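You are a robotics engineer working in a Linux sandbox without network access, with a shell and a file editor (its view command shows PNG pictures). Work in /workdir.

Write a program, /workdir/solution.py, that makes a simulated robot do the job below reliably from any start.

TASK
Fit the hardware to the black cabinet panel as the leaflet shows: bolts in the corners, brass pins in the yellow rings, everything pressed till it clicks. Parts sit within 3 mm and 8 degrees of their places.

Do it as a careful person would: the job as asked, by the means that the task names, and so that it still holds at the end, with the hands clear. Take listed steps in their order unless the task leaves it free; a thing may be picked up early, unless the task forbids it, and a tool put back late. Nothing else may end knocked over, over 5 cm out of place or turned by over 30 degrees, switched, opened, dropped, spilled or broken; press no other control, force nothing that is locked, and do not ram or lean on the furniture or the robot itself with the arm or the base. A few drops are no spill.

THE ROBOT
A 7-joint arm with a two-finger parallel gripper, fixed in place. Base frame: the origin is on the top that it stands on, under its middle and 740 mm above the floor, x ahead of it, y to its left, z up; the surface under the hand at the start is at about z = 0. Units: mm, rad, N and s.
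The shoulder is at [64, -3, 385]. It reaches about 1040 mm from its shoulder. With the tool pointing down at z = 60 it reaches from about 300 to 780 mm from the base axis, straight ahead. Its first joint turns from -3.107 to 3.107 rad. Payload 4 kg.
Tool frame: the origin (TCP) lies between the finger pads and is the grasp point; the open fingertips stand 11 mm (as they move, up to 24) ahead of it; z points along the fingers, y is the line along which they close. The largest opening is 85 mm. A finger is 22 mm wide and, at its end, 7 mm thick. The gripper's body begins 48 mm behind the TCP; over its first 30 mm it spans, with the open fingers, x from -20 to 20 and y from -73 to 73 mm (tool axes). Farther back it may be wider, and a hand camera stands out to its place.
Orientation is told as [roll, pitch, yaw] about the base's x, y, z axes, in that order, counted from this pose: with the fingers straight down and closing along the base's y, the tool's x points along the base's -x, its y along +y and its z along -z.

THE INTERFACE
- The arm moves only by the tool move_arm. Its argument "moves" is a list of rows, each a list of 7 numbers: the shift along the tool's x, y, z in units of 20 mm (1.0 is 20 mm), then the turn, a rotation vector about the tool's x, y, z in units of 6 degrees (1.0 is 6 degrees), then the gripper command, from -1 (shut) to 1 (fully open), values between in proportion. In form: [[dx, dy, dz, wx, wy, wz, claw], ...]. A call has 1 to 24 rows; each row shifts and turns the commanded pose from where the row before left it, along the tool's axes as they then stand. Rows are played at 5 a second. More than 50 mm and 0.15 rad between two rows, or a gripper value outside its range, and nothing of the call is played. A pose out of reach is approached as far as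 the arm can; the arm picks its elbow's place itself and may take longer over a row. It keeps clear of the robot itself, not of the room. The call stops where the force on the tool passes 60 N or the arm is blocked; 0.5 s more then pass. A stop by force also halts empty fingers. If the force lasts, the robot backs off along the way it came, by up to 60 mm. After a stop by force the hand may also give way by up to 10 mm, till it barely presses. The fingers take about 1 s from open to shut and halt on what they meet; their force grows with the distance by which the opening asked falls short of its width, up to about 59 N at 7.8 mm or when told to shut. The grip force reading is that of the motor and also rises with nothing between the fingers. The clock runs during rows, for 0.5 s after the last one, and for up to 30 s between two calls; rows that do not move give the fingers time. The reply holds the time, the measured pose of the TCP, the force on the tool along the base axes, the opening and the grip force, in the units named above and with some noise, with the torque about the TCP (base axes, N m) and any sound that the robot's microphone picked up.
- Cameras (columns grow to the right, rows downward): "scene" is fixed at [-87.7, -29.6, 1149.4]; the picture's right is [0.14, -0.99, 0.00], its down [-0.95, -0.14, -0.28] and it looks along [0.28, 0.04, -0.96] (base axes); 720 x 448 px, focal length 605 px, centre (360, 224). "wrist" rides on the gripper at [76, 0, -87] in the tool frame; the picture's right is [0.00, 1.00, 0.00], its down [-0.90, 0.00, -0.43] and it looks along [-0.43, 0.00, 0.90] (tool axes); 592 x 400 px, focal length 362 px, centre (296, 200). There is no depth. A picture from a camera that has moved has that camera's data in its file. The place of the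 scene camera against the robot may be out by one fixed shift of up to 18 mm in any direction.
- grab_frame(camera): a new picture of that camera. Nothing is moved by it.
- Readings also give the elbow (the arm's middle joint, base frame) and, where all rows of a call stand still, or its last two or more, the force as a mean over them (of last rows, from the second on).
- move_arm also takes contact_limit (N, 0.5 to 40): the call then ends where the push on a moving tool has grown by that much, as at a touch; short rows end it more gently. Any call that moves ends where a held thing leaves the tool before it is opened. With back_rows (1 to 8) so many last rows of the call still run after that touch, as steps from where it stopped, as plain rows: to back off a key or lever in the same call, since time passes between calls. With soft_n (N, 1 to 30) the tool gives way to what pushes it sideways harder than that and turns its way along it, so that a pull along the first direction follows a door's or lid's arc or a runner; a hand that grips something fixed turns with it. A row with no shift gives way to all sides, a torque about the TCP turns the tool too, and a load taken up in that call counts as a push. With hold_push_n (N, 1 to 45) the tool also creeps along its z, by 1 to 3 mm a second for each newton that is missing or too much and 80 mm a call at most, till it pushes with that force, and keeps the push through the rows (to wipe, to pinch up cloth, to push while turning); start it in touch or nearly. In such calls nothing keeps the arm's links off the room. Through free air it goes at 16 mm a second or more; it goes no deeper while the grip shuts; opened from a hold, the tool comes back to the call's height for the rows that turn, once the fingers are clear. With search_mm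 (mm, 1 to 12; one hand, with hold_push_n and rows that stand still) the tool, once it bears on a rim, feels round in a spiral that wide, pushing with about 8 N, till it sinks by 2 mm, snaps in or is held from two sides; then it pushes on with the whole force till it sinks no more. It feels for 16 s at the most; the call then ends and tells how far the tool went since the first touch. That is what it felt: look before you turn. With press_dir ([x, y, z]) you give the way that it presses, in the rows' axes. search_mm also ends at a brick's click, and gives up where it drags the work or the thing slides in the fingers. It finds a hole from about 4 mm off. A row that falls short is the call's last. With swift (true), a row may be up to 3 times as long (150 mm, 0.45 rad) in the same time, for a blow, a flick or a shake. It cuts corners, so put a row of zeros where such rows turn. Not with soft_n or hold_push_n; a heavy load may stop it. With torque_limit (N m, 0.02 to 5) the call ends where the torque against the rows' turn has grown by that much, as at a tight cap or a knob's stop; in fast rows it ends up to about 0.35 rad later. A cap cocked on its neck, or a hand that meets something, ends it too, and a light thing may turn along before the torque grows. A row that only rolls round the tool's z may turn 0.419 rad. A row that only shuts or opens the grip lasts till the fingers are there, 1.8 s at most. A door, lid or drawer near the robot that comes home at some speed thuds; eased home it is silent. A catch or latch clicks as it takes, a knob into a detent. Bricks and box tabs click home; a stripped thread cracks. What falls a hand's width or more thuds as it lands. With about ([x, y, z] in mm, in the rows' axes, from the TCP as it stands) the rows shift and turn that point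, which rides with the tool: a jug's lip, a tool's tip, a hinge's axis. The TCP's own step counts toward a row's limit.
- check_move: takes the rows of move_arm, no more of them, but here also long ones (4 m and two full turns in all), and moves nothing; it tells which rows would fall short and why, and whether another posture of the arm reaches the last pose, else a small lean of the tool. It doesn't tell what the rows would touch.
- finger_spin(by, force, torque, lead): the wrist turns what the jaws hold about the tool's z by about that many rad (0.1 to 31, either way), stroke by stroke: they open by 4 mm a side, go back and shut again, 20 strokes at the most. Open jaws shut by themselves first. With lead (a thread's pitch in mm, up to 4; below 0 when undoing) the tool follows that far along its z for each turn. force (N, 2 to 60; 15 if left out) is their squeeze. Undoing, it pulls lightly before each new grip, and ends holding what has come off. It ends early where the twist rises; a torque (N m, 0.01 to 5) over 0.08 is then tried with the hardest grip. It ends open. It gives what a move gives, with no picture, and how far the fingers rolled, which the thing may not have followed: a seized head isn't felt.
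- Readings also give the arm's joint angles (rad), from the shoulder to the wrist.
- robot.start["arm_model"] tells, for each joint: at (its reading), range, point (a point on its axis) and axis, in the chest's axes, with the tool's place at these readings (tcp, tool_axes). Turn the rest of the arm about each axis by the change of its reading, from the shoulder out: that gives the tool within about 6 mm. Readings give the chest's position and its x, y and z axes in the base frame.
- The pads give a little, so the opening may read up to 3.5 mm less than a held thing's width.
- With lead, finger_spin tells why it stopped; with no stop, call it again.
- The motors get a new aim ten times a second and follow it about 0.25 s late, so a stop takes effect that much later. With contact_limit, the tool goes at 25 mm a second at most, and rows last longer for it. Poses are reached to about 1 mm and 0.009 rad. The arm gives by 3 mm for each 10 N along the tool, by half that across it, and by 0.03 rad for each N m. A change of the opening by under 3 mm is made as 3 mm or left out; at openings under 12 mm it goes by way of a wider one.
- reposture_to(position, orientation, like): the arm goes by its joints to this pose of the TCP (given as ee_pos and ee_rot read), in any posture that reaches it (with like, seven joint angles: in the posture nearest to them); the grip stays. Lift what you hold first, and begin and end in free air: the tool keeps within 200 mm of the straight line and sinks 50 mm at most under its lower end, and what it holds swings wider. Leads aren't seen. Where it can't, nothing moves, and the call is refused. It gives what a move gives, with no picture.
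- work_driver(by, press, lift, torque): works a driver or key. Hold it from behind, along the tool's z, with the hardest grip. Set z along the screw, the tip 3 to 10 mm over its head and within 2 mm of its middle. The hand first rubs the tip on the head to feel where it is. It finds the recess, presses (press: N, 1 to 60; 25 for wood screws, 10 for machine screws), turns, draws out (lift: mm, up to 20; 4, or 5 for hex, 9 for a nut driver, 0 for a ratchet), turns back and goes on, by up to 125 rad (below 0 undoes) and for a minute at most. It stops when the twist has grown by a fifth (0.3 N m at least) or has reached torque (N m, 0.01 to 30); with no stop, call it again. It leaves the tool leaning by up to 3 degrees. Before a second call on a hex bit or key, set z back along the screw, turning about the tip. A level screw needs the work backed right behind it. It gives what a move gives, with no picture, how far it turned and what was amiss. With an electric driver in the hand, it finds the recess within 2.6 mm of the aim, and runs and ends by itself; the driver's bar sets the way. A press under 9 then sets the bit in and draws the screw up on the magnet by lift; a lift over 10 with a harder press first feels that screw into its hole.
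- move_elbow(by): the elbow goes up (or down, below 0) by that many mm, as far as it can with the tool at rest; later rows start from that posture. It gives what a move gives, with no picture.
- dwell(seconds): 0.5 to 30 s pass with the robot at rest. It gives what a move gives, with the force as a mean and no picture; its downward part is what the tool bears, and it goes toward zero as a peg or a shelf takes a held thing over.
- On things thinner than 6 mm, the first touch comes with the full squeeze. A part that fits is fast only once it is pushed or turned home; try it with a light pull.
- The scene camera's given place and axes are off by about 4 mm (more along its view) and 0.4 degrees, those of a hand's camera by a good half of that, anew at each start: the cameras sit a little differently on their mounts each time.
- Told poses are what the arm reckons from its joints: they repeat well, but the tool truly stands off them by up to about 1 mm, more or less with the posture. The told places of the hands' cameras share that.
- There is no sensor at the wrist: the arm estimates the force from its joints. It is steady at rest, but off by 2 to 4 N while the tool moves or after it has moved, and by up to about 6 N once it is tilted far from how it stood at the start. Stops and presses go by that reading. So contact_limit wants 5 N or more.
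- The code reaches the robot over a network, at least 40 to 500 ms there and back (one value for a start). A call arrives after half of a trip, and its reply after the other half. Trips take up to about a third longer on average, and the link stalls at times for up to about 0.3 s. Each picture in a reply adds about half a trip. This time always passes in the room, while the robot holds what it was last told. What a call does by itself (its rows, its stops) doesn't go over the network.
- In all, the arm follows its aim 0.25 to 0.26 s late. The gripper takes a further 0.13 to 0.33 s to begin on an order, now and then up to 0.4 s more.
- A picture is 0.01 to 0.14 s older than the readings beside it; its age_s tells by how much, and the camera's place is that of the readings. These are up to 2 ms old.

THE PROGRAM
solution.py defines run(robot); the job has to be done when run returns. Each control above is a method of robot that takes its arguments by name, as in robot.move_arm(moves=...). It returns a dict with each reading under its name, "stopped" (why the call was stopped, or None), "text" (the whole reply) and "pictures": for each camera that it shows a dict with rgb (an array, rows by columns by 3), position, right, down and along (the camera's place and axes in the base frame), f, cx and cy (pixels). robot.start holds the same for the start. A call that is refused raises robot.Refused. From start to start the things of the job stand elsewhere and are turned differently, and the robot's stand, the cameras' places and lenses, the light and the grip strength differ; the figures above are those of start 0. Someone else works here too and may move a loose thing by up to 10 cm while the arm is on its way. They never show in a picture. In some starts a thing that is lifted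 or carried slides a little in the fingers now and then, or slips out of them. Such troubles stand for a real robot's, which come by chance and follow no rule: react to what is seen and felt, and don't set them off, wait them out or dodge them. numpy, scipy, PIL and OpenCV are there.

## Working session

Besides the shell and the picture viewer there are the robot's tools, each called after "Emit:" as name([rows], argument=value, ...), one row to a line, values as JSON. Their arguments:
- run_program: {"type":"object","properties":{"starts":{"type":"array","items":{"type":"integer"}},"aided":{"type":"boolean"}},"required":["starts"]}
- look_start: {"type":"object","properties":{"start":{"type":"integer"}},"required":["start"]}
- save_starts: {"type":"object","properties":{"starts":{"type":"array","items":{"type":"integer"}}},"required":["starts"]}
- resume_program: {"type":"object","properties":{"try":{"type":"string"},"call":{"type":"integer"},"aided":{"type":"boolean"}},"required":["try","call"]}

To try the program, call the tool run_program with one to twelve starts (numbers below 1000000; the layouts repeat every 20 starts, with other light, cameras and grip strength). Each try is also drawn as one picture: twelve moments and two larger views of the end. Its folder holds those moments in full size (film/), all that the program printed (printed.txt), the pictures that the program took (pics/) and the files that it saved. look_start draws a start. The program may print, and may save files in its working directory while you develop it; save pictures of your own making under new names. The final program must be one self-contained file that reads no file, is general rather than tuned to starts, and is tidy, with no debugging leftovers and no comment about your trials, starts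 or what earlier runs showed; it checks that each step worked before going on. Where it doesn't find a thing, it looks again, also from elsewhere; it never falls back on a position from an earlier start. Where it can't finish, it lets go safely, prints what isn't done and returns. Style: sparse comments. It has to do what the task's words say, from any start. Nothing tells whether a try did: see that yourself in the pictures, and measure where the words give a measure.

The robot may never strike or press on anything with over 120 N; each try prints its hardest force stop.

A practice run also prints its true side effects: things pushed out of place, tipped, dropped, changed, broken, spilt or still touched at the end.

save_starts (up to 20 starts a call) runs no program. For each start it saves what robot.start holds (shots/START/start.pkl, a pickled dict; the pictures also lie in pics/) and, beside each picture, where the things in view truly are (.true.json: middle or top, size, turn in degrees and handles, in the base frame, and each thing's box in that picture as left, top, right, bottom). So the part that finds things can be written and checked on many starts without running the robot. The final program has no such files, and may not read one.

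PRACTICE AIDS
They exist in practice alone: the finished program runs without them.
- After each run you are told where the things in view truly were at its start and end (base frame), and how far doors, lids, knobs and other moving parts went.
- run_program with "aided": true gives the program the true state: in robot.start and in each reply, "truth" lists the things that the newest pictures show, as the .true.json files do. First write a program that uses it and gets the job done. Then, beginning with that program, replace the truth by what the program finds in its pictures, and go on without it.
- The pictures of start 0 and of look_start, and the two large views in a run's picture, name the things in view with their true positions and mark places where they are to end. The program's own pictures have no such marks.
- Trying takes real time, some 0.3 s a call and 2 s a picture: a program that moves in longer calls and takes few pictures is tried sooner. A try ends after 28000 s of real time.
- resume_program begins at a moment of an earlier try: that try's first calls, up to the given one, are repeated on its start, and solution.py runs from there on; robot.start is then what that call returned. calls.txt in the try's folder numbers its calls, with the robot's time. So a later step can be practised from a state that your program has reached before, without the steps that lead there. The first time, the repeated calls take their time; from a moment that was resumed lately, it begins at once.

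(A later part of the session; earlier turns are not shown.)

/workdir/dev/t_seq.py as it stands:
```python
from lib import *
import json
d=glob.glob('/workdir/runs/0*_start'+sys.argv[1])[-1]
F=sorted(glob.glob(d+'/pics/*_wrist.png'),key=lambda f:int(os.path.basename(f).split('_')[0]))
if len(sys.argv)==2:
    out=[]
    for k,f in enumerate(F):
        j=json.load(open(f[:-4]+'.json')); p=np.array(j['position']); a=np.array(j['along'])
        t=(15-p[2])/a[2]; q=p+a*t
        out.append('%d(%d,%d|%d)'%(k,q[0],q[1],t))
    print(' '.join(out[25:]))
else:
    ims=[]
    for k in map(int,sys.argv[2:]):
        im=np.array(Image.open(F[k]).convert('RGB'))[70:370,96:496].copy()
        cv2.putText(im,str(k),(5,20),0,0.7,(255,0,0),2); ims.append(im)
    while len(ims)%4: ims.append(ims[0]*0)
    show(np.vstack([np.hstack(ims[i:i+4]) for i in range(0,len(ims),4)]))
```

View /tmp/a.png

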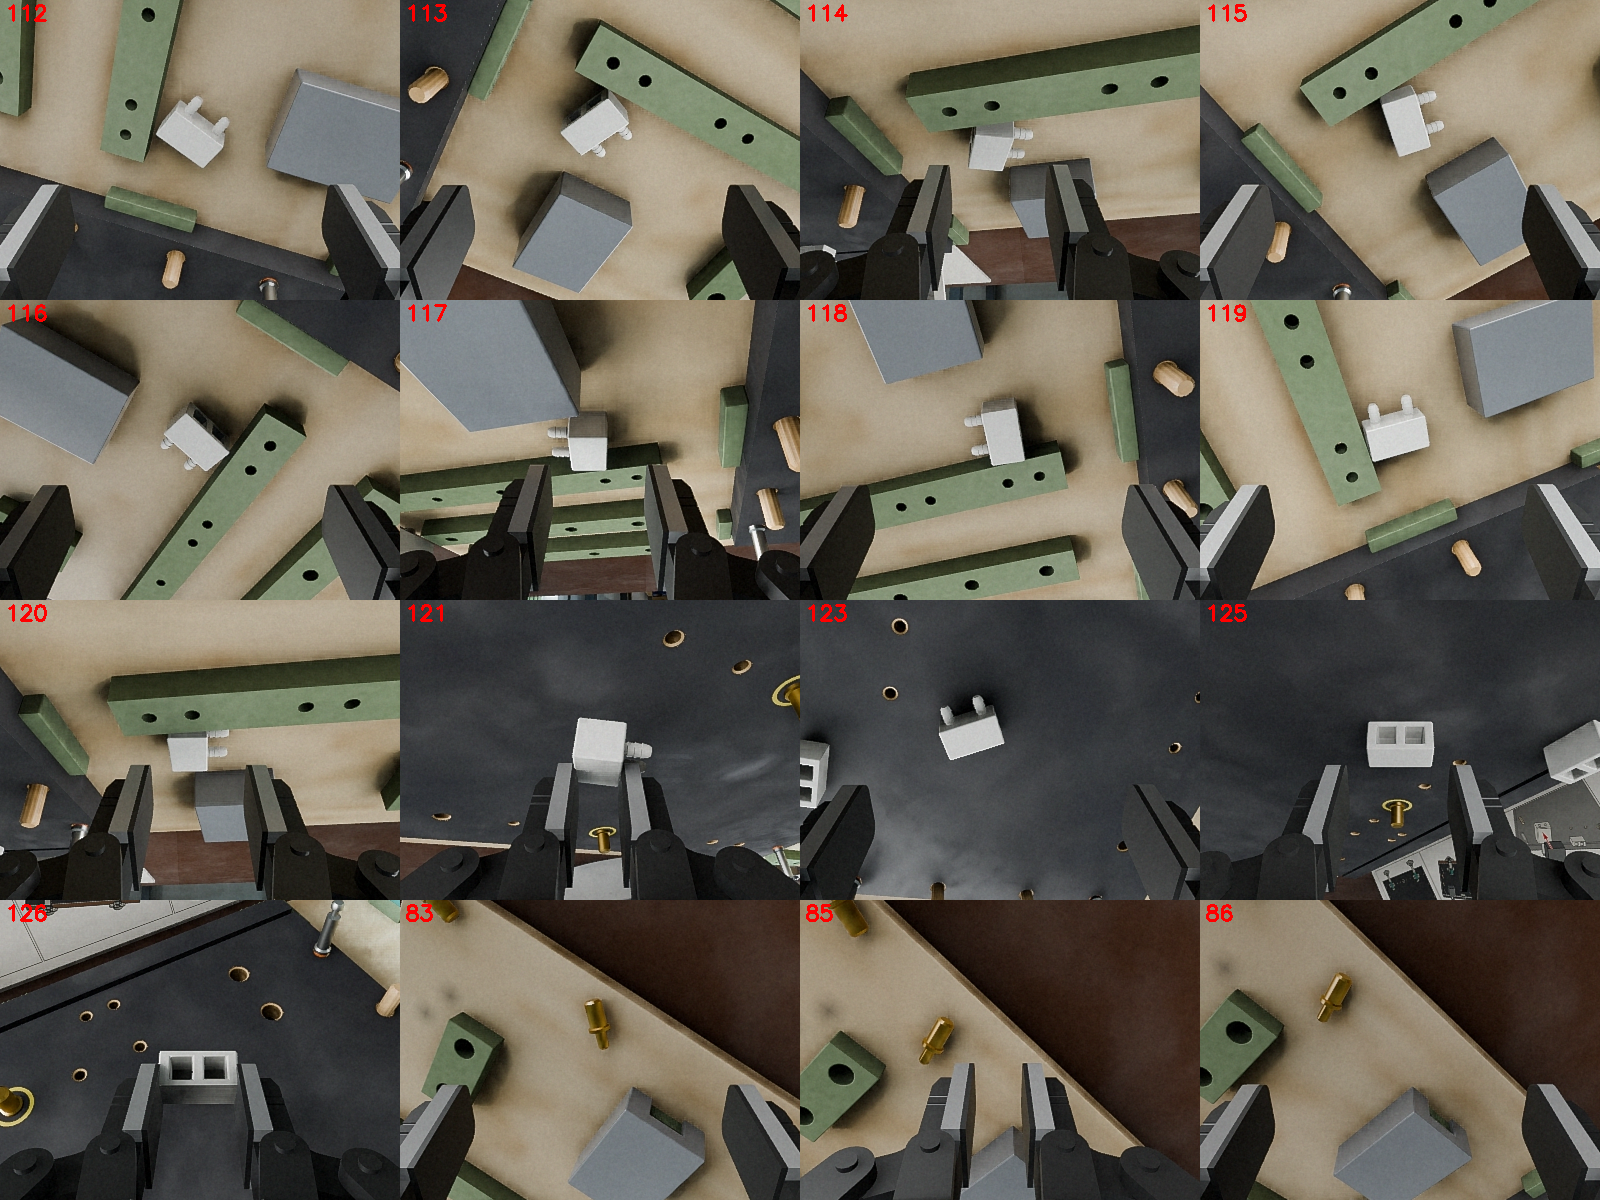

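```bash
cd /workdir; python dev/tidy.py; diff dev/solution_v6.py solution.py; cp -r src src_v7; md5sum solution.py; rm -rf runs/028_*/pics runs/029_start402/pics runs/029_start412/pics
```

```text
undefined set()
unused set()
attributes never read set()
2309 lines; longest 125
982c982
<         """An easy tool pose whose camera faces the target from about the direction toward, or None."""
---
>         """An easy tool pose whose camera faces the target from about toward, farther off if room is short, or None."""
995,996c995,997
<         for _, T in sorted(options, key=lambda option: option[0]):
<             if clearance(placed(T, hand_boxes(85)), obstacles) > 20:
---
>         for back, (_, T) in itertools.product((0, 15, 40), sorted(options, key=lambda option: option[0])):
>             T = shifted(T, -back * (T @ CAMERA)[:3, 2])
>             if clearance(placed(T, hand_boxes(85)), obstacles) > 20 and np.isfinite(self.kin.strain(T)):
745986edb290247455c10f158ac5f8ec  solution.py
```

Emit:
run_program(starts=[408,413,414,416,417,502])

```text
start 408: the program ran to its end; ended at 1746 s after 1187 calls; force stops 0; side effects: none; picture: runs/030_start408/film.png
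truly, at the start (base frame, mm): wooden dowel middle [458.0, 195.0, 19.0], turned 65.0 degrees; connecting bolt middle [245.0, 265.0, 39.0], turned -90.0 degrees; connecting bolt middle [245.0, 220.0, 39.0], turned -90.0 degrees; connecting bolt middle [245.0, 175.0, 39.0], turned -90.0 degrees; connecting bolt middle [245.0, 130.0, 39.0], turned -90.0 degrees; brass shelf pin middle [373.0, 251.0, 26.0], turned 97.0 degrees; back panel clip middle [342.0, 188.0, 22.0], turned -102.0 degrees; back panel clip middle [344.0, 120.0, 22.0], turned -45.0 degrees; cross plate middle [185.0, -410.0, 27.0], turned -90.0 degrees; cross plate middle [305.0, -585.0, 21.0], turned 47.0 degrees; door hinge middle [282.0, -439.0, 26.0], turned 44.0 degrees; door hinge middle [169.0, -597.0, 11.0], turned 64.0 degrees; hinge cover middle [423.0, -410.0, 32.0], turned -90.0 degrees; hinge cover middle [423.0, -510.0, 32.0], turned -90.0 degrees; wall hanger middle [460.0, 270.0, 32.0], turned 67.0 degrees; hanger cover middle [405.0, 150.0, 25.0], turned -90.0 degrees
truly, at the end (base frame, mm): connecting bolt middle [239.0, 59.0, 45.0], turned -120.0 degrees; connecting bolt middle [238.0, -319.0, 45.0], turned 150.0 degrees; connecting bolt middle [402.0, -319.0, 45.0], turned -164.0 degrees; brass shelf pin middle [237.0, -130.0, 36.0], turned 127.0 degrees; brass shelf pin middle [396.0, -130.0, 36.0], turned -46.0 degrees; back panel clip middle [428.0, -185.0, 37.0], turned -90.0 degrees; cross plate middle [237.0, -8.0, 33.0], turned -89.0 degrees; cross plate middle [237.0, -252.0, 33.0], turned 90.0 degrees; door hinge middle [208.0, -8.0, 43.0], turned -90.0 degrees; door hinge middle [208.0, -252.0, 43.0], turned -90.0 degrees; hinge cover middle [237.0, -252.0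, 56.0], turned 90.0 degrees; hinge cover middle [237.0, -8.0, 56.0], turned -89.0 degrees; wall hanger middle [418.0, -265.0, 37.0], turned -90.0 degrees; hanger cover middle [396.0, -265.0, 43.0], turned -90.0 degrees; cabinet panel middle [330.0, -130.0, 24.0], turned -90.0 degrees; hardware kit board middle [305.0, -130.0, 15.0], turned -90.0 degrees
dowel: the part has slipped out
hinge: the part has slipped out
All parts are fitted.

start 413: the program ran to its end; ended at 1529 s after 1090 calls; force stops 1, the hardest at 60 N; side effects: none; picture: runs/030_start413/film.png
truly, at the start (base frame, mm): wooden dowel middle [328.0, 467.0, 19.0], turned 8.0 degrees; wooden dowel middle [516.0, 419.0, 4.0], turned 171.0 degrees; wooden dowel middle [185.0, 375.0, 30.0], turned -90.0 degrees; wooden dowel middle [185.0, 330.0, 30.0], turned -90.0 degrees; connecting bolt middle [245.0, 465.0, 39.0], turned -90.0 degrees; connecting bolt middle [245.0, 420.0, 39.0], turned -90.0 degrees; connecting bolt middle [245.0, 375.0, 39.0], turned -90.0 degrees; connecting bolt middle [245.0, 330.0, 39.0], turned -90.0 degrees; brass shelf pin middle [479.0, 441.0, 5.0], turned -23.0 degrees; brass shelf pin middle [465.0, 359.0, 20.0], turned 39.0 degrees; back panel clip middle [310.0, 385.0, 31.0], turned -90.0 degrees; back panel clip middle [374.0, 295.0, 22.0], turned -170.0 degrees; cross plate middle [162.0, -395.0, 10.0], turned 169.0 degrees; door hinge middle [301.0, -210.0, 28.0], turned -90.0 degrees; door hinge middle [301.0, -310.0, 28.0], turned -90.0 degrees; hinge cover middle [423.0, -210.0, 32.0], turned -90.0 degrees
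truly, at the end (base frame, mm): wooden dowel middle [351.0, -119.0, 36.0], turned -31.0 degrees; wooden dowel middle [291.0, -119.0, 36.0], turned -30.0 degrees; wooden dowel middle [350.0, 259.0, 35.0], turned -60.0 degrees; wooden dowel middle [291.0, 259.0, 36.0], turned -30.0 degrees; connecting bolt middle [403.0, 259.0, 46.0], turned -133.0 degrees; connecting bolt middle [239.0, 259.0, 46.0], turned -120.0 degrees; connecting bolt middle [239.0, -119.0, 46.0], turned -165.0 degrees; connecting bolt middle [403.0, -119.0, 46.0], turned 105.0 degrees; brass shelf pin middle [397.0, 70.0, 36.0], turned 14.0 degrees; brass shelf pin middle [238.0, 70.0, 36.0], turned -2.0 degrees; back panel clip middle [429.0, 180.0, 37.0], turned -90.0 degrees; back panel clip middle [429.0, 15.0, 37.0], turned -90.0 degrees; cross plate middle [238.0, 192.0, 33.0], turned 90.0 degrees; cross plate middle [238.0, -52.0, 33.0], turned -90.0 degrees; door hinge middle [209.0, 193.0, 43.0], turned -90.0 degrees; door hinge middle [209.0, -52.0, 43.0], turned -90.0 degrees
All parts are fitted.

start 414: the program ran to its end; ended at 1598 s after 1185 calls; force stops 1, the hardest at 60 N; side effects: none; picture: runs/030_start414/film.png
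truly, at the start (base frame, mm): wooden dowel middle [346.0, 526.0, 19.0], turned 60.0 degrees; wooden dowel middle [248.0, 600.0, 19.0], turned 13.0 degrees; connecting bolt middle [245.0, 565.0, 39.0], turned -90.0 degrees; connecting bolt middle [245.0, 520.0, 39.0], turned -90.0 degrees; connecting bolt middle [245.0, 475.0, 39.0], turned -90.0 degrees; connecting bolt middle [245.0, 430.0, 39.0], turned -90.0 degrees; brass shelf pin middle [383.0, 523.0, 20.0], turned -20.0 degrees; brass shelf pin middle [455.0, 481.0, 20.0], turned 48.0 degrees; back panel clip middle [310.0, 485.0, 31.0], turned -90.0 degrees; back panel clip middle [347.0, 449.0, 22.0], turned -92.0 degrees; cross plate middle [199.0, -298.0, 10.0], turned -93.0 degrees; cross plate middle [104.0, -269.0, 10.0], turned 18.0 degrees; door hinge middle [318.0, -279.0, 19.0], turned 1.0 degrees; wall hanger middle [432.0, 580.0, 29.0], turned 79.0 degrees; hanger cover middle [405.0, 450.0, 25.0], turned -90.0 degrees; hardware leaflet middle [613.0, 72.0, 133.0], turned -90.0 degrees
truly, at the end (base frame, mm): wooden dowel middle [351.0, -19.0, 36.0], turned -16.0 degrees; connecting bolt middle [403.0, 359.0, 46.0], turned 151.0 degrees; connecting bolt middle [239.0, 359.0, 45.0], turned -15.0 degrees; connecting bolt middle [403.0, -19.0, 45.0], turned -75.0 degrees; brass shelf pin middle [397.0, 170.0, 36.0], turned 30.0 degrees; back panel clip middle [429.0, 280.0, 37.0], turned -90.0 degrees; back panel clip middle [429.0, 115.0, 37.0], turned -90.0 degrees; cross plate middle [238.0, 292.0, 33.0], turned 90.0 degrees; cross plate middle [238.0, 48.0, 33.0], turned -90.0 degrees; door hinge middle [209.0, 292.0, 43.0], turned -90.0 degrees; door hinge middle [209.0, 48.0, 43.0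], turned -90.0 degrees; hinge cover middle [238.0, 292.0, 56.0], turned -90.0 degrees; hinge cover middle [238.0, 48.0, 56.0], turned -89.0 degrees; wall hanger middle [418.0, 35.0, 37.0], turned -90.0 degrees; hanger cover middle [397.0, 35.0, 43.0], turned -90.0 degrees; cabinet panel middle [331.0, 170.0, 24.0], turned -90.0 degrees
All parts are fitted.

start 416: the program ran to its end; ended at 1605 s after 1139 calls; force stops 0; side effects: none; picture: runs/030_start416/film.png
truly, at the start (base frame, mm): wooden dowel middle [283.0, 264.0, 19.0], turned -53.0 degrees; wooden dowel middle [350.0, 166.0, 19.0], turned 23.0 degrees; wooden dowel middle [391.0, 100.0, 19.0], turned -3.0 degrees; connecting bolt middle [245.0, 265.0, 39.0], turned -90.0 degrees; connecting bolt middle [245.0, 220.0, 39.0], turned -90.0 degrees; connecting bolt middle [245.0, 175.0, 39.0], turned -90.0 degrees; connecting bolt middle [245.0, 130.0, 39.0], turned -90.0 degrees; brass shelf pin middle [397.0, 232.0, 20.0], turned 127.0 degrees; brass shelf pin middle [279.0, 331.0, 5.0], turned 139.0 degrees; back panel clip middle [310.0, 185.0, 31.0], turned -90.0 degrees; back panel clip middle [310.0, 128.0, 31.0], turned -90.0 degrees; cross plate middle [107.0, -519.0, 10.0], turned -133.0 degrees; cross plate middle [280.0, -602.0, 10.0], turned -40.0 degrees; door hinge middle [301.0, -410.0, 28.0], turned -90.0 degrees; door hinge middle [301.0, -510.0, 28.0], turned -90.0 degrees; hinge cover middle [423.0, -410.0, 32.0], turned -90.0 degrees
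truly, at the end (base frame, mm): wooden dowel middle [350.0, -320.0, 36.0], turned -61.0 degrees; wooden dowel middle [290.0, -320.0, 36.0], turned 178.0 degrees; connecting bolt middle [402.0, 58.0, 45.0], turned 89.0 degrees; connecting bolt middle [238.0, -320.0, 45.0], turned 150.0 degrees; connecting bolt middle [402.0, -320.0, 46.0], turned -164.0 degrees; back panel clip middle [428.0, -186.0, 37.0], turned 90.0 degrees; cross plate middle [237.0, -253.0, 33.0], turned -90.0 degrees; door hinge middle [208.0, -253.0, 43.0], turned -90.0 degrees; hinge cover middle [237.0, -253.0, 56.0], turned 91.0 degrees; wall hanger middle [418.0, -266.0, 37.0], turned -90.0 degrees; hanger cover middle [396.0, -266.0, 43.0], turned -90.0 degrees; cabinet panel middle [330.0, -131.0, 24.0], turned -90.0 degrees; hardware kit board middle [305.0, -130.0, 15.0], turned -90.0 degrees; hardware leaflet middle [612.0, -96.0, 133.0], turned -90.0 degrees
dowel: the part has slipped out
All parts are fitted.

start 417: the program ran to its end; ended at 1578 s after 1156 calls; force stops 2, the hardest at 60 N; side effects: none; picture: runs/030_start417/film.png
truly, at the start (base frame, mm): wooden dowel middle [355.0, 256.0, 19.0], turned -3.0 degrees; back panel clip middle [310.0, 185.0, 31.0], turned -90.0 degrees; cross plate middle [95.0, -514.0, 10.0], turned 71.0 degrees; cross plate middle [156.0, -540.0, 25.0], turned -71.0 degrees; door hinge middle [301.0, -410.0, 28.0], turned -90.0 degrees; door hinge middle [321.0, -606.0, 11.0], turned -70.0 degrees; hinge cover middle [423.0, -410.0, 32.0], turned -90.0 degrees; hinge cover middle [423.0, -510.0, 32.0], turned -90.0 degrees; wall hanger middle [237.0, 303.0, 29.0], turned 88.0 degrees; hanger cover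 middle [405.0, 150.0, 25.0], turned -90.0 degrees; hardware leaflet middle [608.0, -151.0, 133.0], turned -91.0 degrees; cabinet panel middle [330.0, -130.0, 24.0], turned -90.0 degrees; hardware kit board middle [305.0, -130.0, 15.0], turned -90.0 degrees
truly, at the end (base frame, mm): connecting bolt middle [238.0, 59.0, 45.0], turned -150.0 degrees; brass shelf pin middle [237.0, -130.0, 36.0], turned -46.0 degrees; brass shelf pin middle [396.0, -131.0, 37.0], turned -59.0 degrees; back panel clip middle [428.0, -21.0, 37.0], turned -91.0 degrees; back panel clip middle [428.0, -186.0, 37.0], turned 90.0 degrees; cross plate middle [237.0, -252.0, 33.0], turned 90.0 degrees; cross plate middle [237.0, -8.0, 33.0], turned -90.0 degrees; door hinge middle [208.0, -8.0, 43.0], turned -90.0 degrees; door hinge middle [208.0, -252.0, 43.0], turned -90.0 degrees; hinge cover middle [237.0, -8.0, 56.0], turned -91.0 degrees; hinge cover middle [237.0, -252.0, 56.0], turned -90.0 degrees; wall hanger middle [417.0, -266.0, 37.0], turned -90.0 degrees; hanger cover middle [396.0, -266.0, 43.0], turned -90.0 degrees; cabinet panel middle [330.0, -131.0, 24.0], turned -90.0 degrees; hardware kit board middle [305.0, -130.0, 15.0], turned -90.0 degrees; hardware leaflet middle [608.0, -151.0, 133.0], turned -91.0 degrees
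dowel: the fingers met something
All parts are fitted.

start 502: the program ran to its end; ended at 2080 s after 1340 calls; force stops 1, the hardest at 60 N; side effects: none; picture: runs/030_start502/film.png
truly, at the start (base frame, mm): wooden dowel middle [322.0, 447.0, 19.0], turned 50.0 degrees; brass shelf pin middle [487.0, 315.0, 5.0], turned -65.0 degrees; back panel clip middle [310.0, 335.0, 31.0], turned -90.0 degrees; back panel clip middle [360.0, 252.0, 22.0], turned -23.0 degrees; cross plate middle [143.0, -442.0, 10.0], turned -51.0 degrees; cross plate middle [133.0, -355.0, 17.0], turned -161.0 degrees; door hinge middle [323.0, -298.0, 26.0], turned -64.0 degrees; door hinge middle [289.0, -427.0, 21.0], turned -152.0 degrees; hinge cover middle [423.0, -260.0, 32.0], turned -90.0 degrees; hinge cover middle [423.0, -360.0, 32.0], turned -90.0 degrees; wall hanger middle [460.0, 435.0, 29.0], turned 11.0 degrees; hanger cover middle [405.0, 300.0, 25.0], turned -90.0 degrees; hardware leaflet middle [606.0, 104.0, 133.0], turned -88.0 degrees; cabinet panel middle [330.0, 20.0, 24.0], turned -90.0 degrees; hardware kit board middle [305.0, 20.0, 15.0], turned -90.0 degrees
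truly, at the end (base frame, mm): wooden dowel middle [290.0, -169.0, 36.0], turned -45.0 degrees; wooden dowel middle [350.0, -169.0, 37.0], turned -46.0 degrees; connecting bolt middle [238.0, -169.0, 45.0], turned 104.0 degrees; connecting bolt middle [401.0, -169.0, 45.0], turned 150.0 degrees; back panel clip middle [428.0, -35.0, 37.0], turned -90.0 degrees; cross plate middle [237.0, -102.0, 33.0], turned -90.0 degrees; hinge cover middle [237.0, -102.0, 56.0], turned -91.0 degrees; wall hanger middle [417.0, -115.0, 37.0], turned -91.0 degrees; hanger cover middle [396.0, -115.0, 43.0], turned -90.0 degrees; cabinet panel middle [330.0, 20.0, 24.0], turned -90.0 degrees; hardware kit board middle [305.0, 20.0, 15.0], turned -90.0 degrees; hardware leaflet middle [606.0, 104.0, 133.0], turned -88.0 degrees
pin: the part is not where it was
pin: the part has slipped out
pin: the fingers did not find the part
All parts are fitted.
```

```bash
cd /workdir; python dev/verify.py '030_*'; cp /tmp/a.png /tmp/sheets/030.png; cd dev; python t_seq.py 502 | cut -c1-2500
```

```text
408 after survey 0 views; | worst xy 0.9 z 1.5 deg 3.5 support 0.59
413 after survey 0 views; | worst xy 1.0 z 1.4 deg 6.0 support 0.59
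414 after survey 0 views; | worst xy 0.8 z 1.1 deg 5.1 support 0.52
416 after survey 0 views; clip[0.1 0.  2.1] s0.73 hinge[ 0.1 -0.4  2.1] s0.77 | worst xy 0.8 z 2.1 deg 4.3 support 0.56
417 after survey 0 views; | worst xy 0.6 z 1.7 deg 3.5 support 0.56
502 after survey 0 views; dowel[-0.4  0.4  2.2] s0.66 hinge cover[-0.4 -0.1  2.3] s0.77 | worst xy 0.6 z 2.3 deg 6.8 support 0.54
25(188,478|151) 26(191,486|151) 27(488,318|151) 28(482,317|152) 29(191,275|184) 30(184,289|181) 31(183,282|173) 32(290,209|175) 33(289,209|177) 34(177,367|182) 35(190,367|181) 36(182,370|173) 37(349,210|174) 38(347,208|181) 39(317,447|170) 40(321,446|170) 41(299,464|160) 42(360,112|164) 43(342,82|190) 44(358,91|190) 45(380,148|228) 46(277,-161|179) 47(285,-165|185) 48(175,126|170) 49(179,124|168) 50(174,122|159) 51(335,68|172) 52(341,81|191) 53(359,90|191) 54(380,149|229) 55(337,-161|178) 56(344,-164|186) 57(234,380|202) 58(239,358|201) 59(242,369|173) 60(237,210|173) 61(234,207|182) 62(236,406|199) 63(256,412|199) 64(245,414|173) 65(402,209|172) 66(399,208|180) 67(231,322|200) 68(251,316|200) 69(244,321|175) 70(229,-159|175) 71(232,-162|182) 72(235,288|198) 73(241,269|198) 74(243,281|173) 75(401,-170|170) 76(398,-167|179) 77(191,480|153) 78(189,486|153) 79(139,513|250) 80(138,392|250) 81(237,391|250) 82(238,512|250) 83(290,498|149) 84(281,503|150) 85(286,501|152) 86(279,497|151) 87(284,499|144) 88(370,120|250) 89(370,0|250) 90(470,0|249) 91(471,119|250) 92(482,318|150) 93(480,314|149) 94(470,315|141) 95(346,-44|165) 96(328,21|258) 97(351,-58|188) 98(358,-39|188) 99(375,-92|219) 100(210,21|182) 101(218,22|192) 102(485,59|165) 103(473,63|148) 104(478,60|143) 105(475,55|150) 106(483,58|152) 107(507,42|167) 108(505,46|167) 109(482,4|150) 110(488,2|165) 111(504,32|167) 112(504,36|167) 113(479,36|141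) 114(360,88|167) 115(328,21|257) 116(349,102|188) 117(338,85|188) 118(380,139|224) 119(377,3|180) 120(380,5|196) 121(300,336|186) 122(309,327|186) 123(307,336|173) 124(427,131|171) 125(426,128|179) 126(357,248|178) 127(361,253|177) 128(352,256|162) 129(392,164|231) 130(340,74|208) 131(365,89|207) 132(390,67|214) 133(427,-74|188) 134(427,-65|196) 135(141,-439|170) 136(140,-442|171) 137(149,-450|150) 138(237,124|177) 139(236,127|184) 140(132,-355|179) 141(134,-353|177) 142(137,-362|171) 143(224,-100|181) 144(231,-100|186) 145(284,-425|215) 146(289,-429|214) 147(307,-463|143) 148(348,20|167) 149(303,19|239) 150(322,8|239) 151(323,20|191) 152(214,143|179) 153(215,142|192) 154(317,-298|218) 155(324,-302|217) 156(334,-291|173) 157(199,-101|188) 158(201,-101|200) 159(413,-259|187) 160(425,-266|187) 161(418,-260|175) 162(217,142|191) 163(211,142|206) 164(414,-358|188) 165(428,-366|188) 166(410,-361|179) 167(196,-102|200) 168(198,-102|213) 169(448,434|218) 170(459,427|218) 171(459,413|176) 172(394,-114|177) 173(394,-110|186) 174(400,305|199) 175(396,296|199) 176(408,299|158
```

View /tmp/a.png

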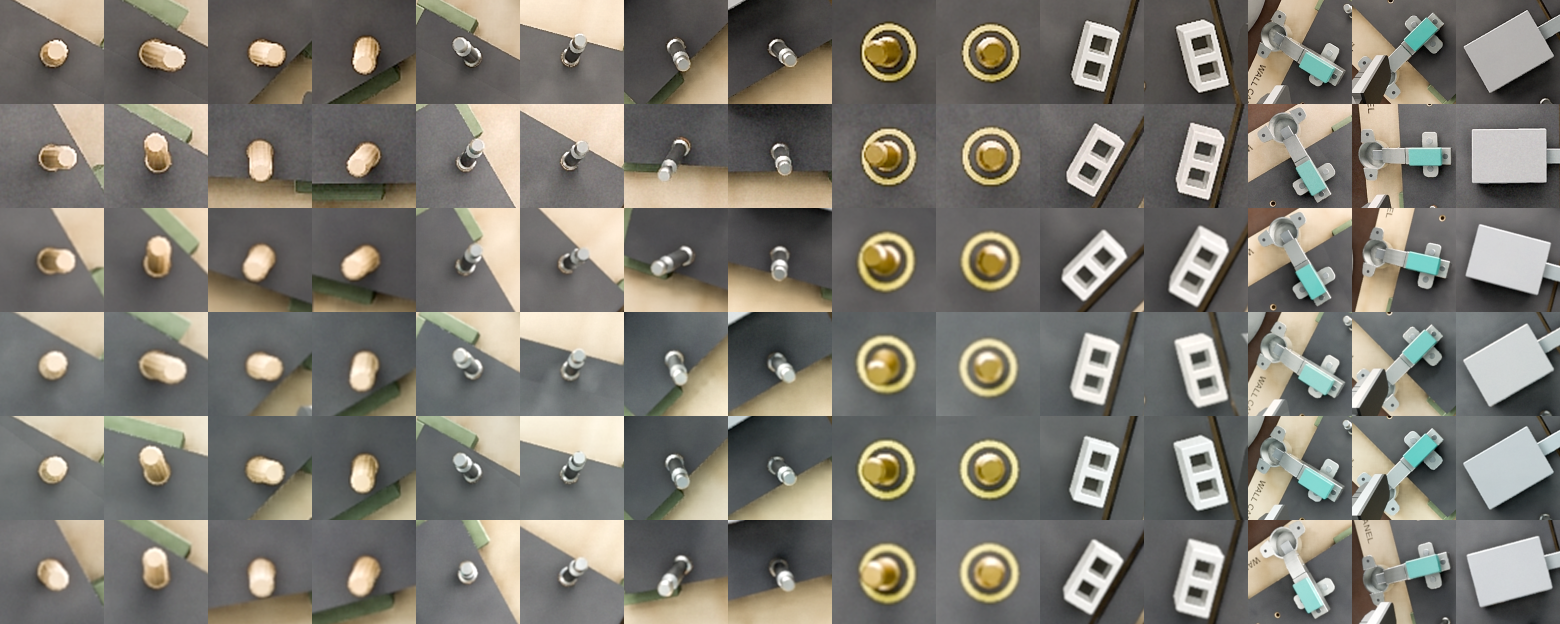

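Emit:
run_program(starts=[500,501,503,504,505,506])

```text
start 500: the program ran to its end; ended at 1812 s after 1418 calls; force stops 1, the hardest at 60 N; side effects: none; picture: runs/031_start500/film.png
truly, at the start (base frame, mm): wooden dowel middle [307.0, 508.0, 19.0], turned 25.0 degrees; wooden dowel middle [356.0, 405.0, 19.0], turned -33.0 degrees; wooden dowel middle [338.0, 363.0, 19.0], turned -30.0 degrees; connecting bolt middle [245.0, 465.0, 39.0], turned -90.0 degrees; connecting bolt middle [245.0, 420.0, 39.0], turned -90.0 degrees; connecting bolt middle [245.0, 375.0, 39.0], turned -90.0 degrees; connecting bolt middle [245.0, 330.0, 39.0], turned -90.0 degrees; brass shelf pin middle [348.0, 473.0, 20.0], turned -19.0 degrees; brass shelf pin middle [397.0, 406.0, 20.0], turned 53.0 degrees; back panel clip middle [310.0, 385.0, 31.0], turned -90.0 degrees; back panel clip middle [345.0, 314.0, 22.0], turned -105.0 degrees; door hinge middle [290.0, -407.0, 11.0], turned 63.0 degrees; hinge cover middle [423.0, -210.0, 32.0], turned -90.0 degrees; hinge cover middle [423.0, -310.0, 32.0], turned -90.0 degrees; wall hanger middle [433.0, 483.0, 29.0], turned 127.0 degrees; hanger cover middle [405.0, 350.0, 25.0], turned -90.0 degrees
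truly, at the end (base frame, mm): wooden dowel middle [290.0, -119.0, 36.0], turned -122.0 degrees; wooden dowel middle [350.0, -119.0, 36.0], turned -32.0 degrees; connecting bolt middle [238.0, -119.0, 45.0], turned -179.0 degrees; connecting bolt middle [402.0, -119.0, 46.0], turned 90.0 degrees; connecting bolt middle [239.0, 259.0, 46.0], turned -108.0 degrees; connecting bolt middle [403.0, 259.0, 45.0], turned -15.0 degrees; back panel clip middle [429.0, 180.0, 37.0], turned -90.0 degrees; back panel clip middle [429.0, 15.0, 37.0], turned 90.0 degrees; cross plate middle [238.0, 192.0, 33.0], turned 90.0 degrees; cross plate middle [237.0, -52.0, 33.0], turned -90.0 degrees; door hinge middle [208.0, -52.0, 43.0], turned -90.0 degrees; door hinge middle [209.0, 192.0, 43.0], turned -90.0 degrees; hinge cover middle [238.0, 192.0, 56.0], turned -90.0 degrees; hinge cover middle [237.0, -52.0, 56.0], turned -90.0 degrees; wall hanger middle [418.0, -65.0, 37.0], turned -90.0 degrees; hanger cover middle [396.0, -65.0, 43.0], turned -90.0 degrees
dowel: the part does not go in
All parts are fitted.

start 501: the program ran to its end; ended at 2202 s after 1492 calls; force stops 1, the hardest at 60 N; side effects: none; picture: runs/031_start501/film.png
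truly, at the start (base frame, mm): wooden dowel middle [641.0, 137.0, 19.0], turned 5.0 degrees; wooden dowel middle [505.0, 266.0, 19.0], turned -49.0 degrees; back panel clip middle [505.0, 15.0, 22.0], turned 120.0 degrees; back panel clip middle [486.0, 48.0, 31.0], turned -135.0 degrees; cross plate middle [18.0, -244.0, 27.0], turned -135.0 degrees; cross plate middle [-72.0, -264.0, 17.0], turned 169.0 degrees; door hinge middle [-132.0, -358.0, 11.0], turned 25.0 degrees; door hinge middle [-15.0, -453.0, 19.0], turned -69.0 degrees; hinge cover middle [186.0, -412.0, 32.0], turned -135.0 degrees; hinge cover middle [115.0, -483.0, 32.0], turned -135.0 degrees; wall hanger middle [655.0, 35.0, 29.0], turned 126.0 degrees; hanger cover middle [569.0, -4.0, 25.0], turned -135.0 degrees; hardware leaflet middle [475.0, -380.0, 133.0], turned -134.0 degrees; cabinet panel middle [318.0, -148.0, 24.0], turned -135.0 degrees; hardware kit board middle [301.0, -131.0, 15.0], turned -135.0 degrees
truly, at the end (base frame, mm): wooden dowel middle [199.0, -297.0, 36.0], turned -44.0 degrees; connecting bolt middle [503.0, -66.0, 45.0], turned -165.0 degrees; connecting bolt middle [236.0, -333.0, 45.0], turned 60.0 degrees; brass shelf pin middle [365.0, -196.0, 36.0], turned -74.0 degrees; back panel clip middle [349.0, -257.0, 37.0], turned 45.0 degrees; back panel clip middle [466.0, -141.0, 37.0], turned -135.0 degrees; cross plate middle [339.0, 3.0, 33.0], turned 45.0 degrees; cross plate middle [166.0, -169.0, 33.0], turned -135.0 degrees; door hinge middle [319.0, 24.0, 43.0], turned -135.0 degrees; door hinge middle [146.0, -149.0, 43.0], turned -135.0 degrees; hinge cover middle [339.0, 3.0, 56.0], turned -135.0 degrees; hinge cover middle [166.0, -169.0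, 56.0], turned -135.0 degrees; wall hanger middle [285.0, -306.0, 37.0], turned -135.0 degrees; hanger cover middle [270.0, -291.0, 43.0], turned -135.0 degrees; cabinet panel middle [319.0, -149.0, 24.0], turned -135.0 degrees; hardware kit board middle [301.0, -131.0, 15.0], turned -135.0 degrees
dowel: the part does not go in
hinge: the part has slipped out
All parts are fitted.

start 503: the program ran to its end; ended at 1566 s after 1141 calls; force stops 0; side effects: none; picture: runs/031_start503/film.png
truly, at the start (base frame, mm): wooden dowel middle [237.0, 298.0, 19.0], turned -57.0 degrees; wooden dowel middle [213.0, 295.0, 19.0], turned 13.0 degrees; wooden dowel middle [383.0, 100.0, 19.0], turned 44.0 degrees; connecting bolt middle [245.0, 265.0, 39.0], turned -90.0 degrees; connecting bolt middle [245.0, 220.0, 39.0], turned -90.0 degrees; connecting bolt middle [245.0, 175.0, 39.0], turned -90.0 degrees; connecting bolt middle [245.0, 130.0, 39.0], turned -90.0 degrees; brass shelf pin middle [463.0, 120.0, 20.0], turned -72.0 degrees; brass shelf pin middle [119.0, 275.0, 5.0], turned 157.0 degrees; back panel clip middle [310.0, 185.0, 31.0], turned -90.0 degrees; back panel clip middle [339.0, 101.0, 22.0], turned 28.0 degrees; cross plate middle [185.0, -410.0, 27.0], turned -90.0 degrees; cross plate middle [93.0, -541.0, 10.0], turned 52.0 degrees; door hinge middle [301.0, -410.0, 28.0], turned -90.0 degrees; door hinge middle [271.0, -546.0, 26.0], turned 47.0 degrees; hinge cover middle [423.0, -410.0, 32.0], turned -90.0 degrees
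truly, at the end (base frame, mm): connecting bolt middle [239.0, 59.0, 45.0], turned -120.0 degrees; connecting bolt middle [403.0, 58.0, 45.0], turned -15.0 degrees; connecting bolt middle [238.0, -319.0, 45.0], turned 150.0 degrees; brass shelf pin middle [237.0, -130.0, 36.0], turned -45.0 degrees; brass shelf pin middle [396.0, -131.0, 36.0], turned 107.0 degrees; back panel clip middle [429.0, -21.0, 37.0], turned 90.0 degrees; back panel clip middle [428.0, -186.0, 37.0], turned 90.0 degrees; cross plate middle [238.0, -8.0, 33.0], turned -90.0 degrees; cross plate middle [237.0, -252.0, 33.0], turned 90.0 degrees; door hinge middle [208.0, -8.0, 43.0], turned -90.0 degrees; door hinge middle [208.0, -253.0, 43.0], turned -90.0 degrees; hinge cover middle [237.0, -252.0, 56.0], turned -90.0 degrees; hinge cover middle [238.0, -8.0, 56.0], turned -91.0 degrees; wall hanger middle [418.0, -266.0, 37.0], turned -90.0 degrees; hanger cover middle [396.0, -266.0, 43.0], turned -90.0 degrees; cabinet panel middle [330.0, -131.0, 24.0], turned -90.0 degrees
bolt: the part has slipped out
All parts are fitted.

start 504: the program ran to its end; ended at 1870 s after 1216 calls; force stops 1, the hardest at 60 N; side effects: none; picture: runs/031_start504/film.png
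truly, at the start (base frame, mm): wooden dowel middle [359.0, 393.0, 19.0], turned 34.0 degrees; wooden dowel middle [464.0, 339.0, 19.0], turned -59.0 degrees; wooden dowel middle [352.0, 337.0, 19.0], turned -106.0 degrees; wooden dowel middle [325.0, 299.0, 19.0], turned -51.0 degrees; connecting bolt middle [245.0, 465.0, 39.0], turned -90.0 degrees; connecting bolt middle [245.0, 420.0, 39.0], turned -90.0 degrees; connecting bolt middle [245.0, 375.0, 39.0], turned -90.0 degrees; connecting bolt middle [245.0, 330.0, 39.0], turned -90.0 degrees; brass shelf pin middle [239.0, 506.0, 20.0], turned 163.0 degrees; brass shelf pin middle [192.0, 529.0, 5.0], turned 161.0 degrees; back panel clip middle [310.0, 385.0, 31.0], turned -90.0 degrees; back panel clip middle [369.0, 309.0, 22.0], turned -4.0 degrees; cross plate middle [294.0, -406.0, 10.0], turned -169.0 degrees; cross plate middle [173.0, -383.0, 18.0], turned 87.0 degrees; door hinge middle [301.0, -210.0, 28.0], turned -90.0 degrees; door hinge middle [301.0, -310.0, 28.0], turned -90.0 degrees
truly, at the end (base frame, mm): wooden dowel middle [291.0, 260.0, 36.0], turned -91.0 degrees; wooden dowel middle [351.0, 260.0, 36.0], turned 42.0 degrees; connecting bolt middle [403.0, 260.0, 45.0], turned -134.0 degrees; connecting bolt middle [403.0, -118.0, 45.0], turned 166.0 degrees; connecting bolt middle [239.0, 260.0, 45.0], turned -134.0 degrees; back panel clip middle [429.0, 181.0, 37.0], turned 90.0 degrees; cross plate middle [238.0, 193.0, 33.0], turned -90.0 degrees; cross plate middle [238.0, -51.0, 33.0], turned -90.0 degrees; door hinge middle [209.0, 192.0, 43.0], turned -90.0 degrees; door hinge middle [209.0, -51.0, 43.0], turned -90.0 degrees; hinge cover middle [238.0, 193.0, 56.0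], turned -90.0 degrees; hinge cover middle [238.0, -51.0, 56.0], turned -90.0 degrees; wall hanger middle [418.0, -64.0, 37.0], turned -90.0 degrees; hanger cover middle [397.0, -64.0, 43.0], turned -90.0 degrees; cabinet panel middle [331.0, 71.0, 24.0], turned -90.0 degrees; hardware leaflet middle [596.0, 54.0, 133.0], turned -86.0 degrees
dowel: the fingers did not find the part
All parts are fitted.

start 505: the program ran to its end; ended at 1986 s after 1266 calls; force stops 1, the hardest at 60 N; side effects: none; picture: runs/031_start505/film.png
truly, at the start (base frame, mm): wooden dowel middle [313.0, 505.0, 19.0], turned -15.0 degrees; wooden dowel middle [438.0, 443.0, 19.0], turned -11.0 degrees; wooden dowel middle [312.0, 294.0, 19.0], turned -57.0 degrees; connecting bolt middle [245.0, 465.0, 39.0], turned -90.0 degrees; connecting bolt middle [245.0, 420.0, 39.0], turned -90.0 degrees; connecting bolt middle [245.0, 375.0, 39.0], turned -90.0 degrees; connecting bolt middle [245.0, 330.0, 39.0], turned -90.0 degrees; brass shelf pin middle [383.0, 418.0, 20.0], turned 69.0 degrees; brass shelf pin middle [459.0, 349.0, 20.0], turned -101.0 degrees; back panel clip middle [310.0, 385.0, 31.0], turned -90.0 degrees; back panel clip middle [349.0, 373.0, 22.0], turned -101.0 degrees; cross plate middle [145.0, -323.0, 25.0], turned 83.0 degrees; door hinge middle [263.0, -207.0, 26.0], turned -173.0 degrees; door hinge middle [276.0, -371.0, 20.0], turned 21.0 degrees; hinge cover middle [423.0, -210.0, 32.0], turned -90.0 degrees; wall hanger middle [415.0, 499.0, 29.0], turned -98.0 degrees
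truly, at the end (base frame, mm): connecting bolt middle [239.0, 259.0, 45.0], turned 107.0 degrees; connecting bolt middle [402.0, 258.0, 45.0], turned 136.0 degrees; connecting bolt middle [238.0, -119.0, 45.0], turned -109.0 degrees; brass shelf pin middle [238.0, 70.0, 36.0], turned 0.0 degrees; back panel clip middle [429.0, 179.0, 37.0], turned 90.0 degrees; back panel clip middle [428.0, 14.0, 37.0], turned 90.0 degrees; cross plate middle [238.0, 192.0, 33.0], turned 90.0 degrees; cross plate middle [237.0, -52.0, 33.0], turned 90.0 degrees; door hinge middle [209.0, 191.0, 43.0], turned -90.0 degrees; door hinge middle [208.0, -52.0, 43.0], turned -90.0 degrees; hinge cover middle [237.0, -52.0, 56.0], turned -89.0 degrees; hinge cover middle [238.0, 192.0, 56.0], turned -90.0 degrees; wall hanger middle [418.0, -66.0, 37.0], turned -90.0 degrees; hanger cover middle [396.0, -66.0, 43.0], turned -90.0 degrees; cabinet panel middle [331.0, 69.0, 24.0], turned -90.0 degrees; hardware kit board middle [305.0, 70.0, 15.0], turned -90.0 degrees
bolt: the part has slipped out
hinge: the part has slipped out
All parts are fitted.

start 506: the program ran to its end; ended at 1543 s after 1056 calls; force stops 3, the hardest at 61 N; side effects: none; picture: runs/031_start506/film.png
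truly, at the start (base frame, mm): wooden dowel middle [659.0, 128.0, 19.0], turned -86.0 degrees; wooden dowel middle [645.0, 107.0, 19.0], turned -6.0 degrees; wooden dowel middle [549.0, 46.0, 19.0], turned -147.0 degrees; connecting bolt middle [537.0, 191.0, 39.0], turned -135.0 degrees; connecting bolt middle [506.0, 159.0, 39.0], turned -135.0 degrees; connecting bolt middle [474.0, 127.0, 39.0], turned -135.0 degrees; connecting bolt middle [442.0, 95.0, 39.0], turned -135.0 degrees; brass shelf pin middle [635.0, 147.0, 20.0], turned -63.0 degrees; brass shelf pin middle [614.0, 119.0, 20.0], turned -72.0 degrees; back panel clip middle [527.0, 88.0, 31.0], turned -135.0 degrees; back panel clip middle [486.0, 48.0, 31.0], turned -135.0 degrees; cross plate middle [18.0, -244.0, 27.0], turned -135.0 degrees; cross plate middle [-110.0, -284.0, 10.0], turned 69.0 degrees; door hinge middle [100.0, -326.0, 28.0], turned -135.0 degrees; door hinge middle [-17.0, -364.0, 26.0], turned -93.0 degrees; hinge cover middle [186.0, -412.0, 32.0], turned -135.0 degrees
truly, at the end (base frame, mm): wooden dowel middle [199.0, -297.0, 36.0], turned 87.0 degrees; connecting bolt middle [503.0, -66.0, 45.0], turned 135.0 degrees; connecting bolt middle [236.0, -334.0, 45.0], turned 15.0 degrees; brass shelf pin middle [365.0, -196.0, 36.0], turned 15.0 degrees; back panel clip middle [466.0, -141.0, 37.0], turned -135.0 degrees; back panel clip middle [349.0, -257.0, 37.0], turned 45.0 degrees; cross plate middle [339.0, 3.0, 33.0], turned 45.0 degrees; cross plate middle [167.0, -170.0, 33.0], turned 45.0 degrees; door hinge middle [319.0, 24.0, 43.0], turned -135.0 degrees; door hinge middle [146.0, -149.0, 43.0], turned -135.0 degrees; hinge cover middle [339.0, 3.0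, 56.0], turned 45.0 degrees; wall hanger middle [285.0, -306.0, 37.0], turned -135.0 degrees; hanger cover middle [270.0, -291.0, 43.0], turned -135.0 degrees; cabinet panel middle [319.0, -149.0, 24.0], turned -135.0 degrees; hardware kit board middle [301.0, -131.0, 15.0], turned -135.0 degrees; hardware leaflet middle [471.0, -371.0, 133.0], turned -136.0 degrees
All parts are fitted.
```

```bash
cd /workdir; python dev/verify.py '031_*'; cp /tmp/a.png /tmp/sheets/031.png; cd dev; python t_seq.py 500 | cut -c1-1500; python t_seq.py 501 | cut -c1-1500
```

```text
500 after survey 0 views; | worst xy 0.6 z 1.5 deg 5.0 support 0.54
501 after survey 0 views; | worst xy 1.0 z 1.9 deg 6.0 support 0.57
503 after survey 0 views; | worst xy 1.1 z 1.6 deg 4.3 support 0.57
504 after survey 0 views; | worst xy 0.8 z 1.5 deg 3.4 support 0.59
505 after survey 4 views; | worst xy 1.3 z 1.8 deg 4.0 support 0.54
506 after survey 0 views; | worst xy 0.9 z 1.4 deg 6.8 support 0.55
25(181,384|185) 26(181,367|185) 27(186,375|172) 28(291,259|174) 29(291,260|177) 30(283,248|195) 31(304,259|194) 32(287,261|179) 33(290,261|169) 34(289,260|176) 35(354,405|168) 36(357,406|169) 37(361,415|158) 38(371,334|223) 39(371,337|225) 40(371,333|222) 41(336,219|231) 42(310,124|201) 43(331,144|202) 44(335,216|229) 45(342,251|179) 46(348,258|183) 47(305,508|169) 48(309,509|170) 49(309,502|158) 50(351,75|163) 51(342,62|187) 52(359,69|189) 53(387,123|229) 54(277,-110|183) 55(286,-115|185) 56(335,366|171) 57(337,362|171) 58(348,382|159) 59(358,85|168) 60(343,60|191) 61(361,70|190) 62(384,130|229) 63(341,-116|177) 64(348,-116|183) 65(231,375|198) 66(249,364|199) 67(244,375|173) 68(237,259|173) 69(236,254|182) 70(239,318|199) 71(256,334|200) 72(246,330|174) 73(402,259|174) 74(400,258|181) 75(239,453|200) 76(258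,465|200) 77(239,453|180) 78(217,-106|181) 79(221,-107|189) 80(233,426|199) 81(244,408|200) 82(243,420|172) 83(402,-117|173) 84(399,-117|181) 85(344,474|166) 86(349,472|167) 87(349,484|159) 88(353,77|164) 89(343,62|187) 90(360,71|186) 91(376,117|221) 92(213,64|183) 93(217,65|197) 94(394,406|167) 95(398,405|167) 96(393,411|158) 97(345,63|166) 98(345,61|187) 99(361,70|187) 100(376,117|220) 101(379,53|182) 102(385,58|190) 103(301,380|187) 104(316,381|188) 105(309,386|174) 106(428,181|171) 107(428,179|172) 108(429,178|179) 109(343,310|178) 110(347,316|177) 111(337,317|159) 112(390,140|225) 113(341,56|204) 114(365,71|204) 115(344,73|189) 116(428,14|170) 117(428,18|179) 118(184
25(642,138|168) 26(641,136|168) 27(640,-64|149) 28(632,-57|151) 29(323,-256|196) 30(328,-232|194) 31(504,269|168) 32(502,267|168) 33(423,174|181) 34(431,163|181) 35(432,171|173) 36(423,12|175) 37(421,12|180) 38(393,135|181) 39(405,132|181) 40(398,138|171) 41(467,-27|173) 42(466,-28|178) 43(638,137|169) 44(643,136|169) 45(640,147|159) 46(117,-323|223) 47(117,-324|223) 48(114,-331|230) 49(258,-284|241) 50(260,-167|207) 51(241,-196|206) 52(248,-178|190) 53(154,-246|170) 54(154,-242|188) 55(507,266|168) 56(507,264|167) 57(513,272|157) 58(308,-132|164) 59(311,-148|190) 60(317,-128|190) 61(325,-200|227) 62(195,-290|175) 63(196,-293|184) 64(504,172|198) 65(494,153|199) 66(505,159|172) 67(387,50|172) 68(384,49|180) 69(526,188|199) 70(546,181|198) 71(537,191|173) 72(503,-64|174) 73(501,-65|181) 74(462,128|198) 75(480,118|198) 76(471,124|174) 77(116,-207|174) 78(117,-209|181) 79(439,108|198) 80(434,88|198) 81(440,97|171) 82(237,-333|171) 83(236,-332|177) 84(637,-66|149) 85(635,-57|150) 86(644,-66|140) 87(308,-139|164) 88(305,-125|186) 89(301,-143|186) 90(320,-188|219) 91(231,-70|183) 92(239,-75|191) 93(576,204|167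) 94(578,200|167) 95(531,159|168) 96(534,160|168) 97(533,159|159) 98(335,-157|166) 99(330,-150|187) 100(324,-170|187) 101(384,-146|219) 102(343,-194|180) 103(348,-194|193) 104(485,55|186) 105(482,43|186) 106(487,49|173) 107(465,-138|172) 108(463,-141|179) 109(502,12|176) 110(507,13|176) 111(506,15|168) 112(349,-234|225) 113(323,-146|201) 114(318,-173|203) 115(333,-159|187) 116
```

View /tmp/a.png

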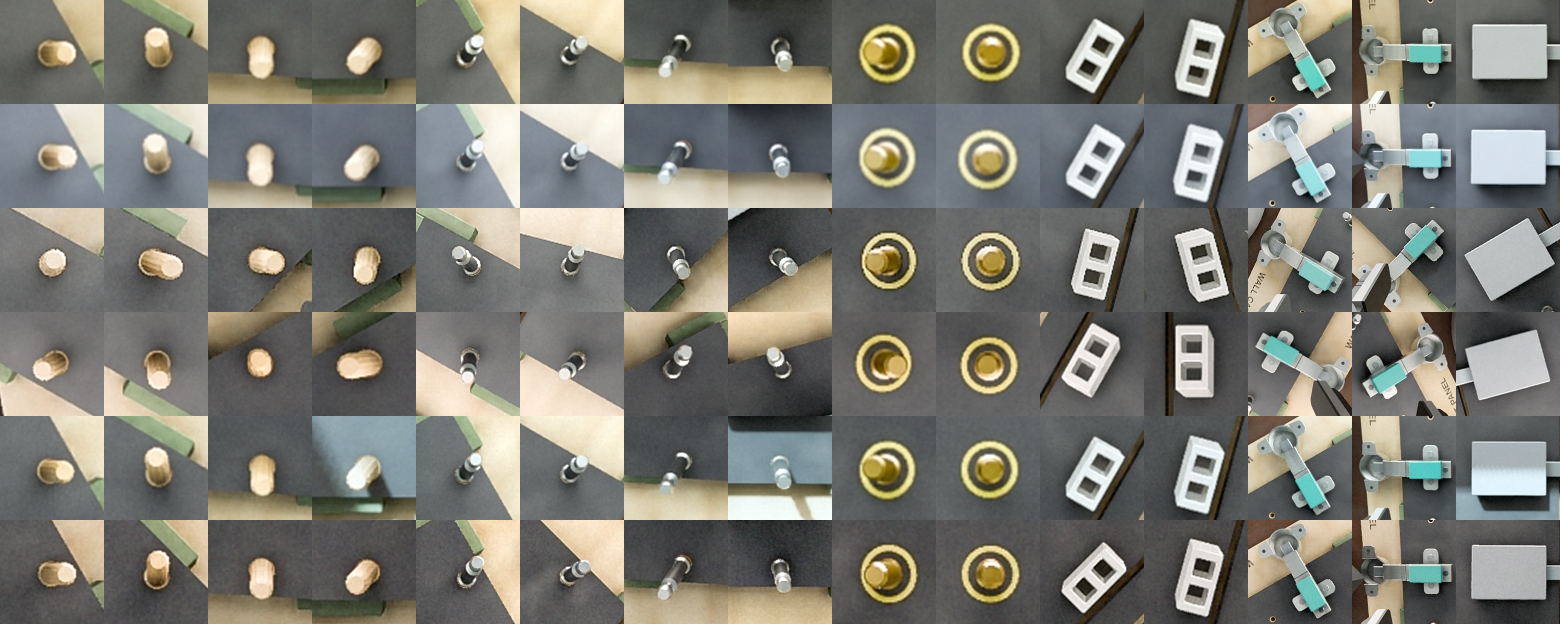

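```bash
cd /workdir; rm -rf runs/030_*/pics runs/031_start50[3-6]/pics runs/029_start409/pics; du -sh runs; md5sum solution.py
```

```text
765M	runs
745986edb290247455c10f158ac5f8ec  solution.py
```

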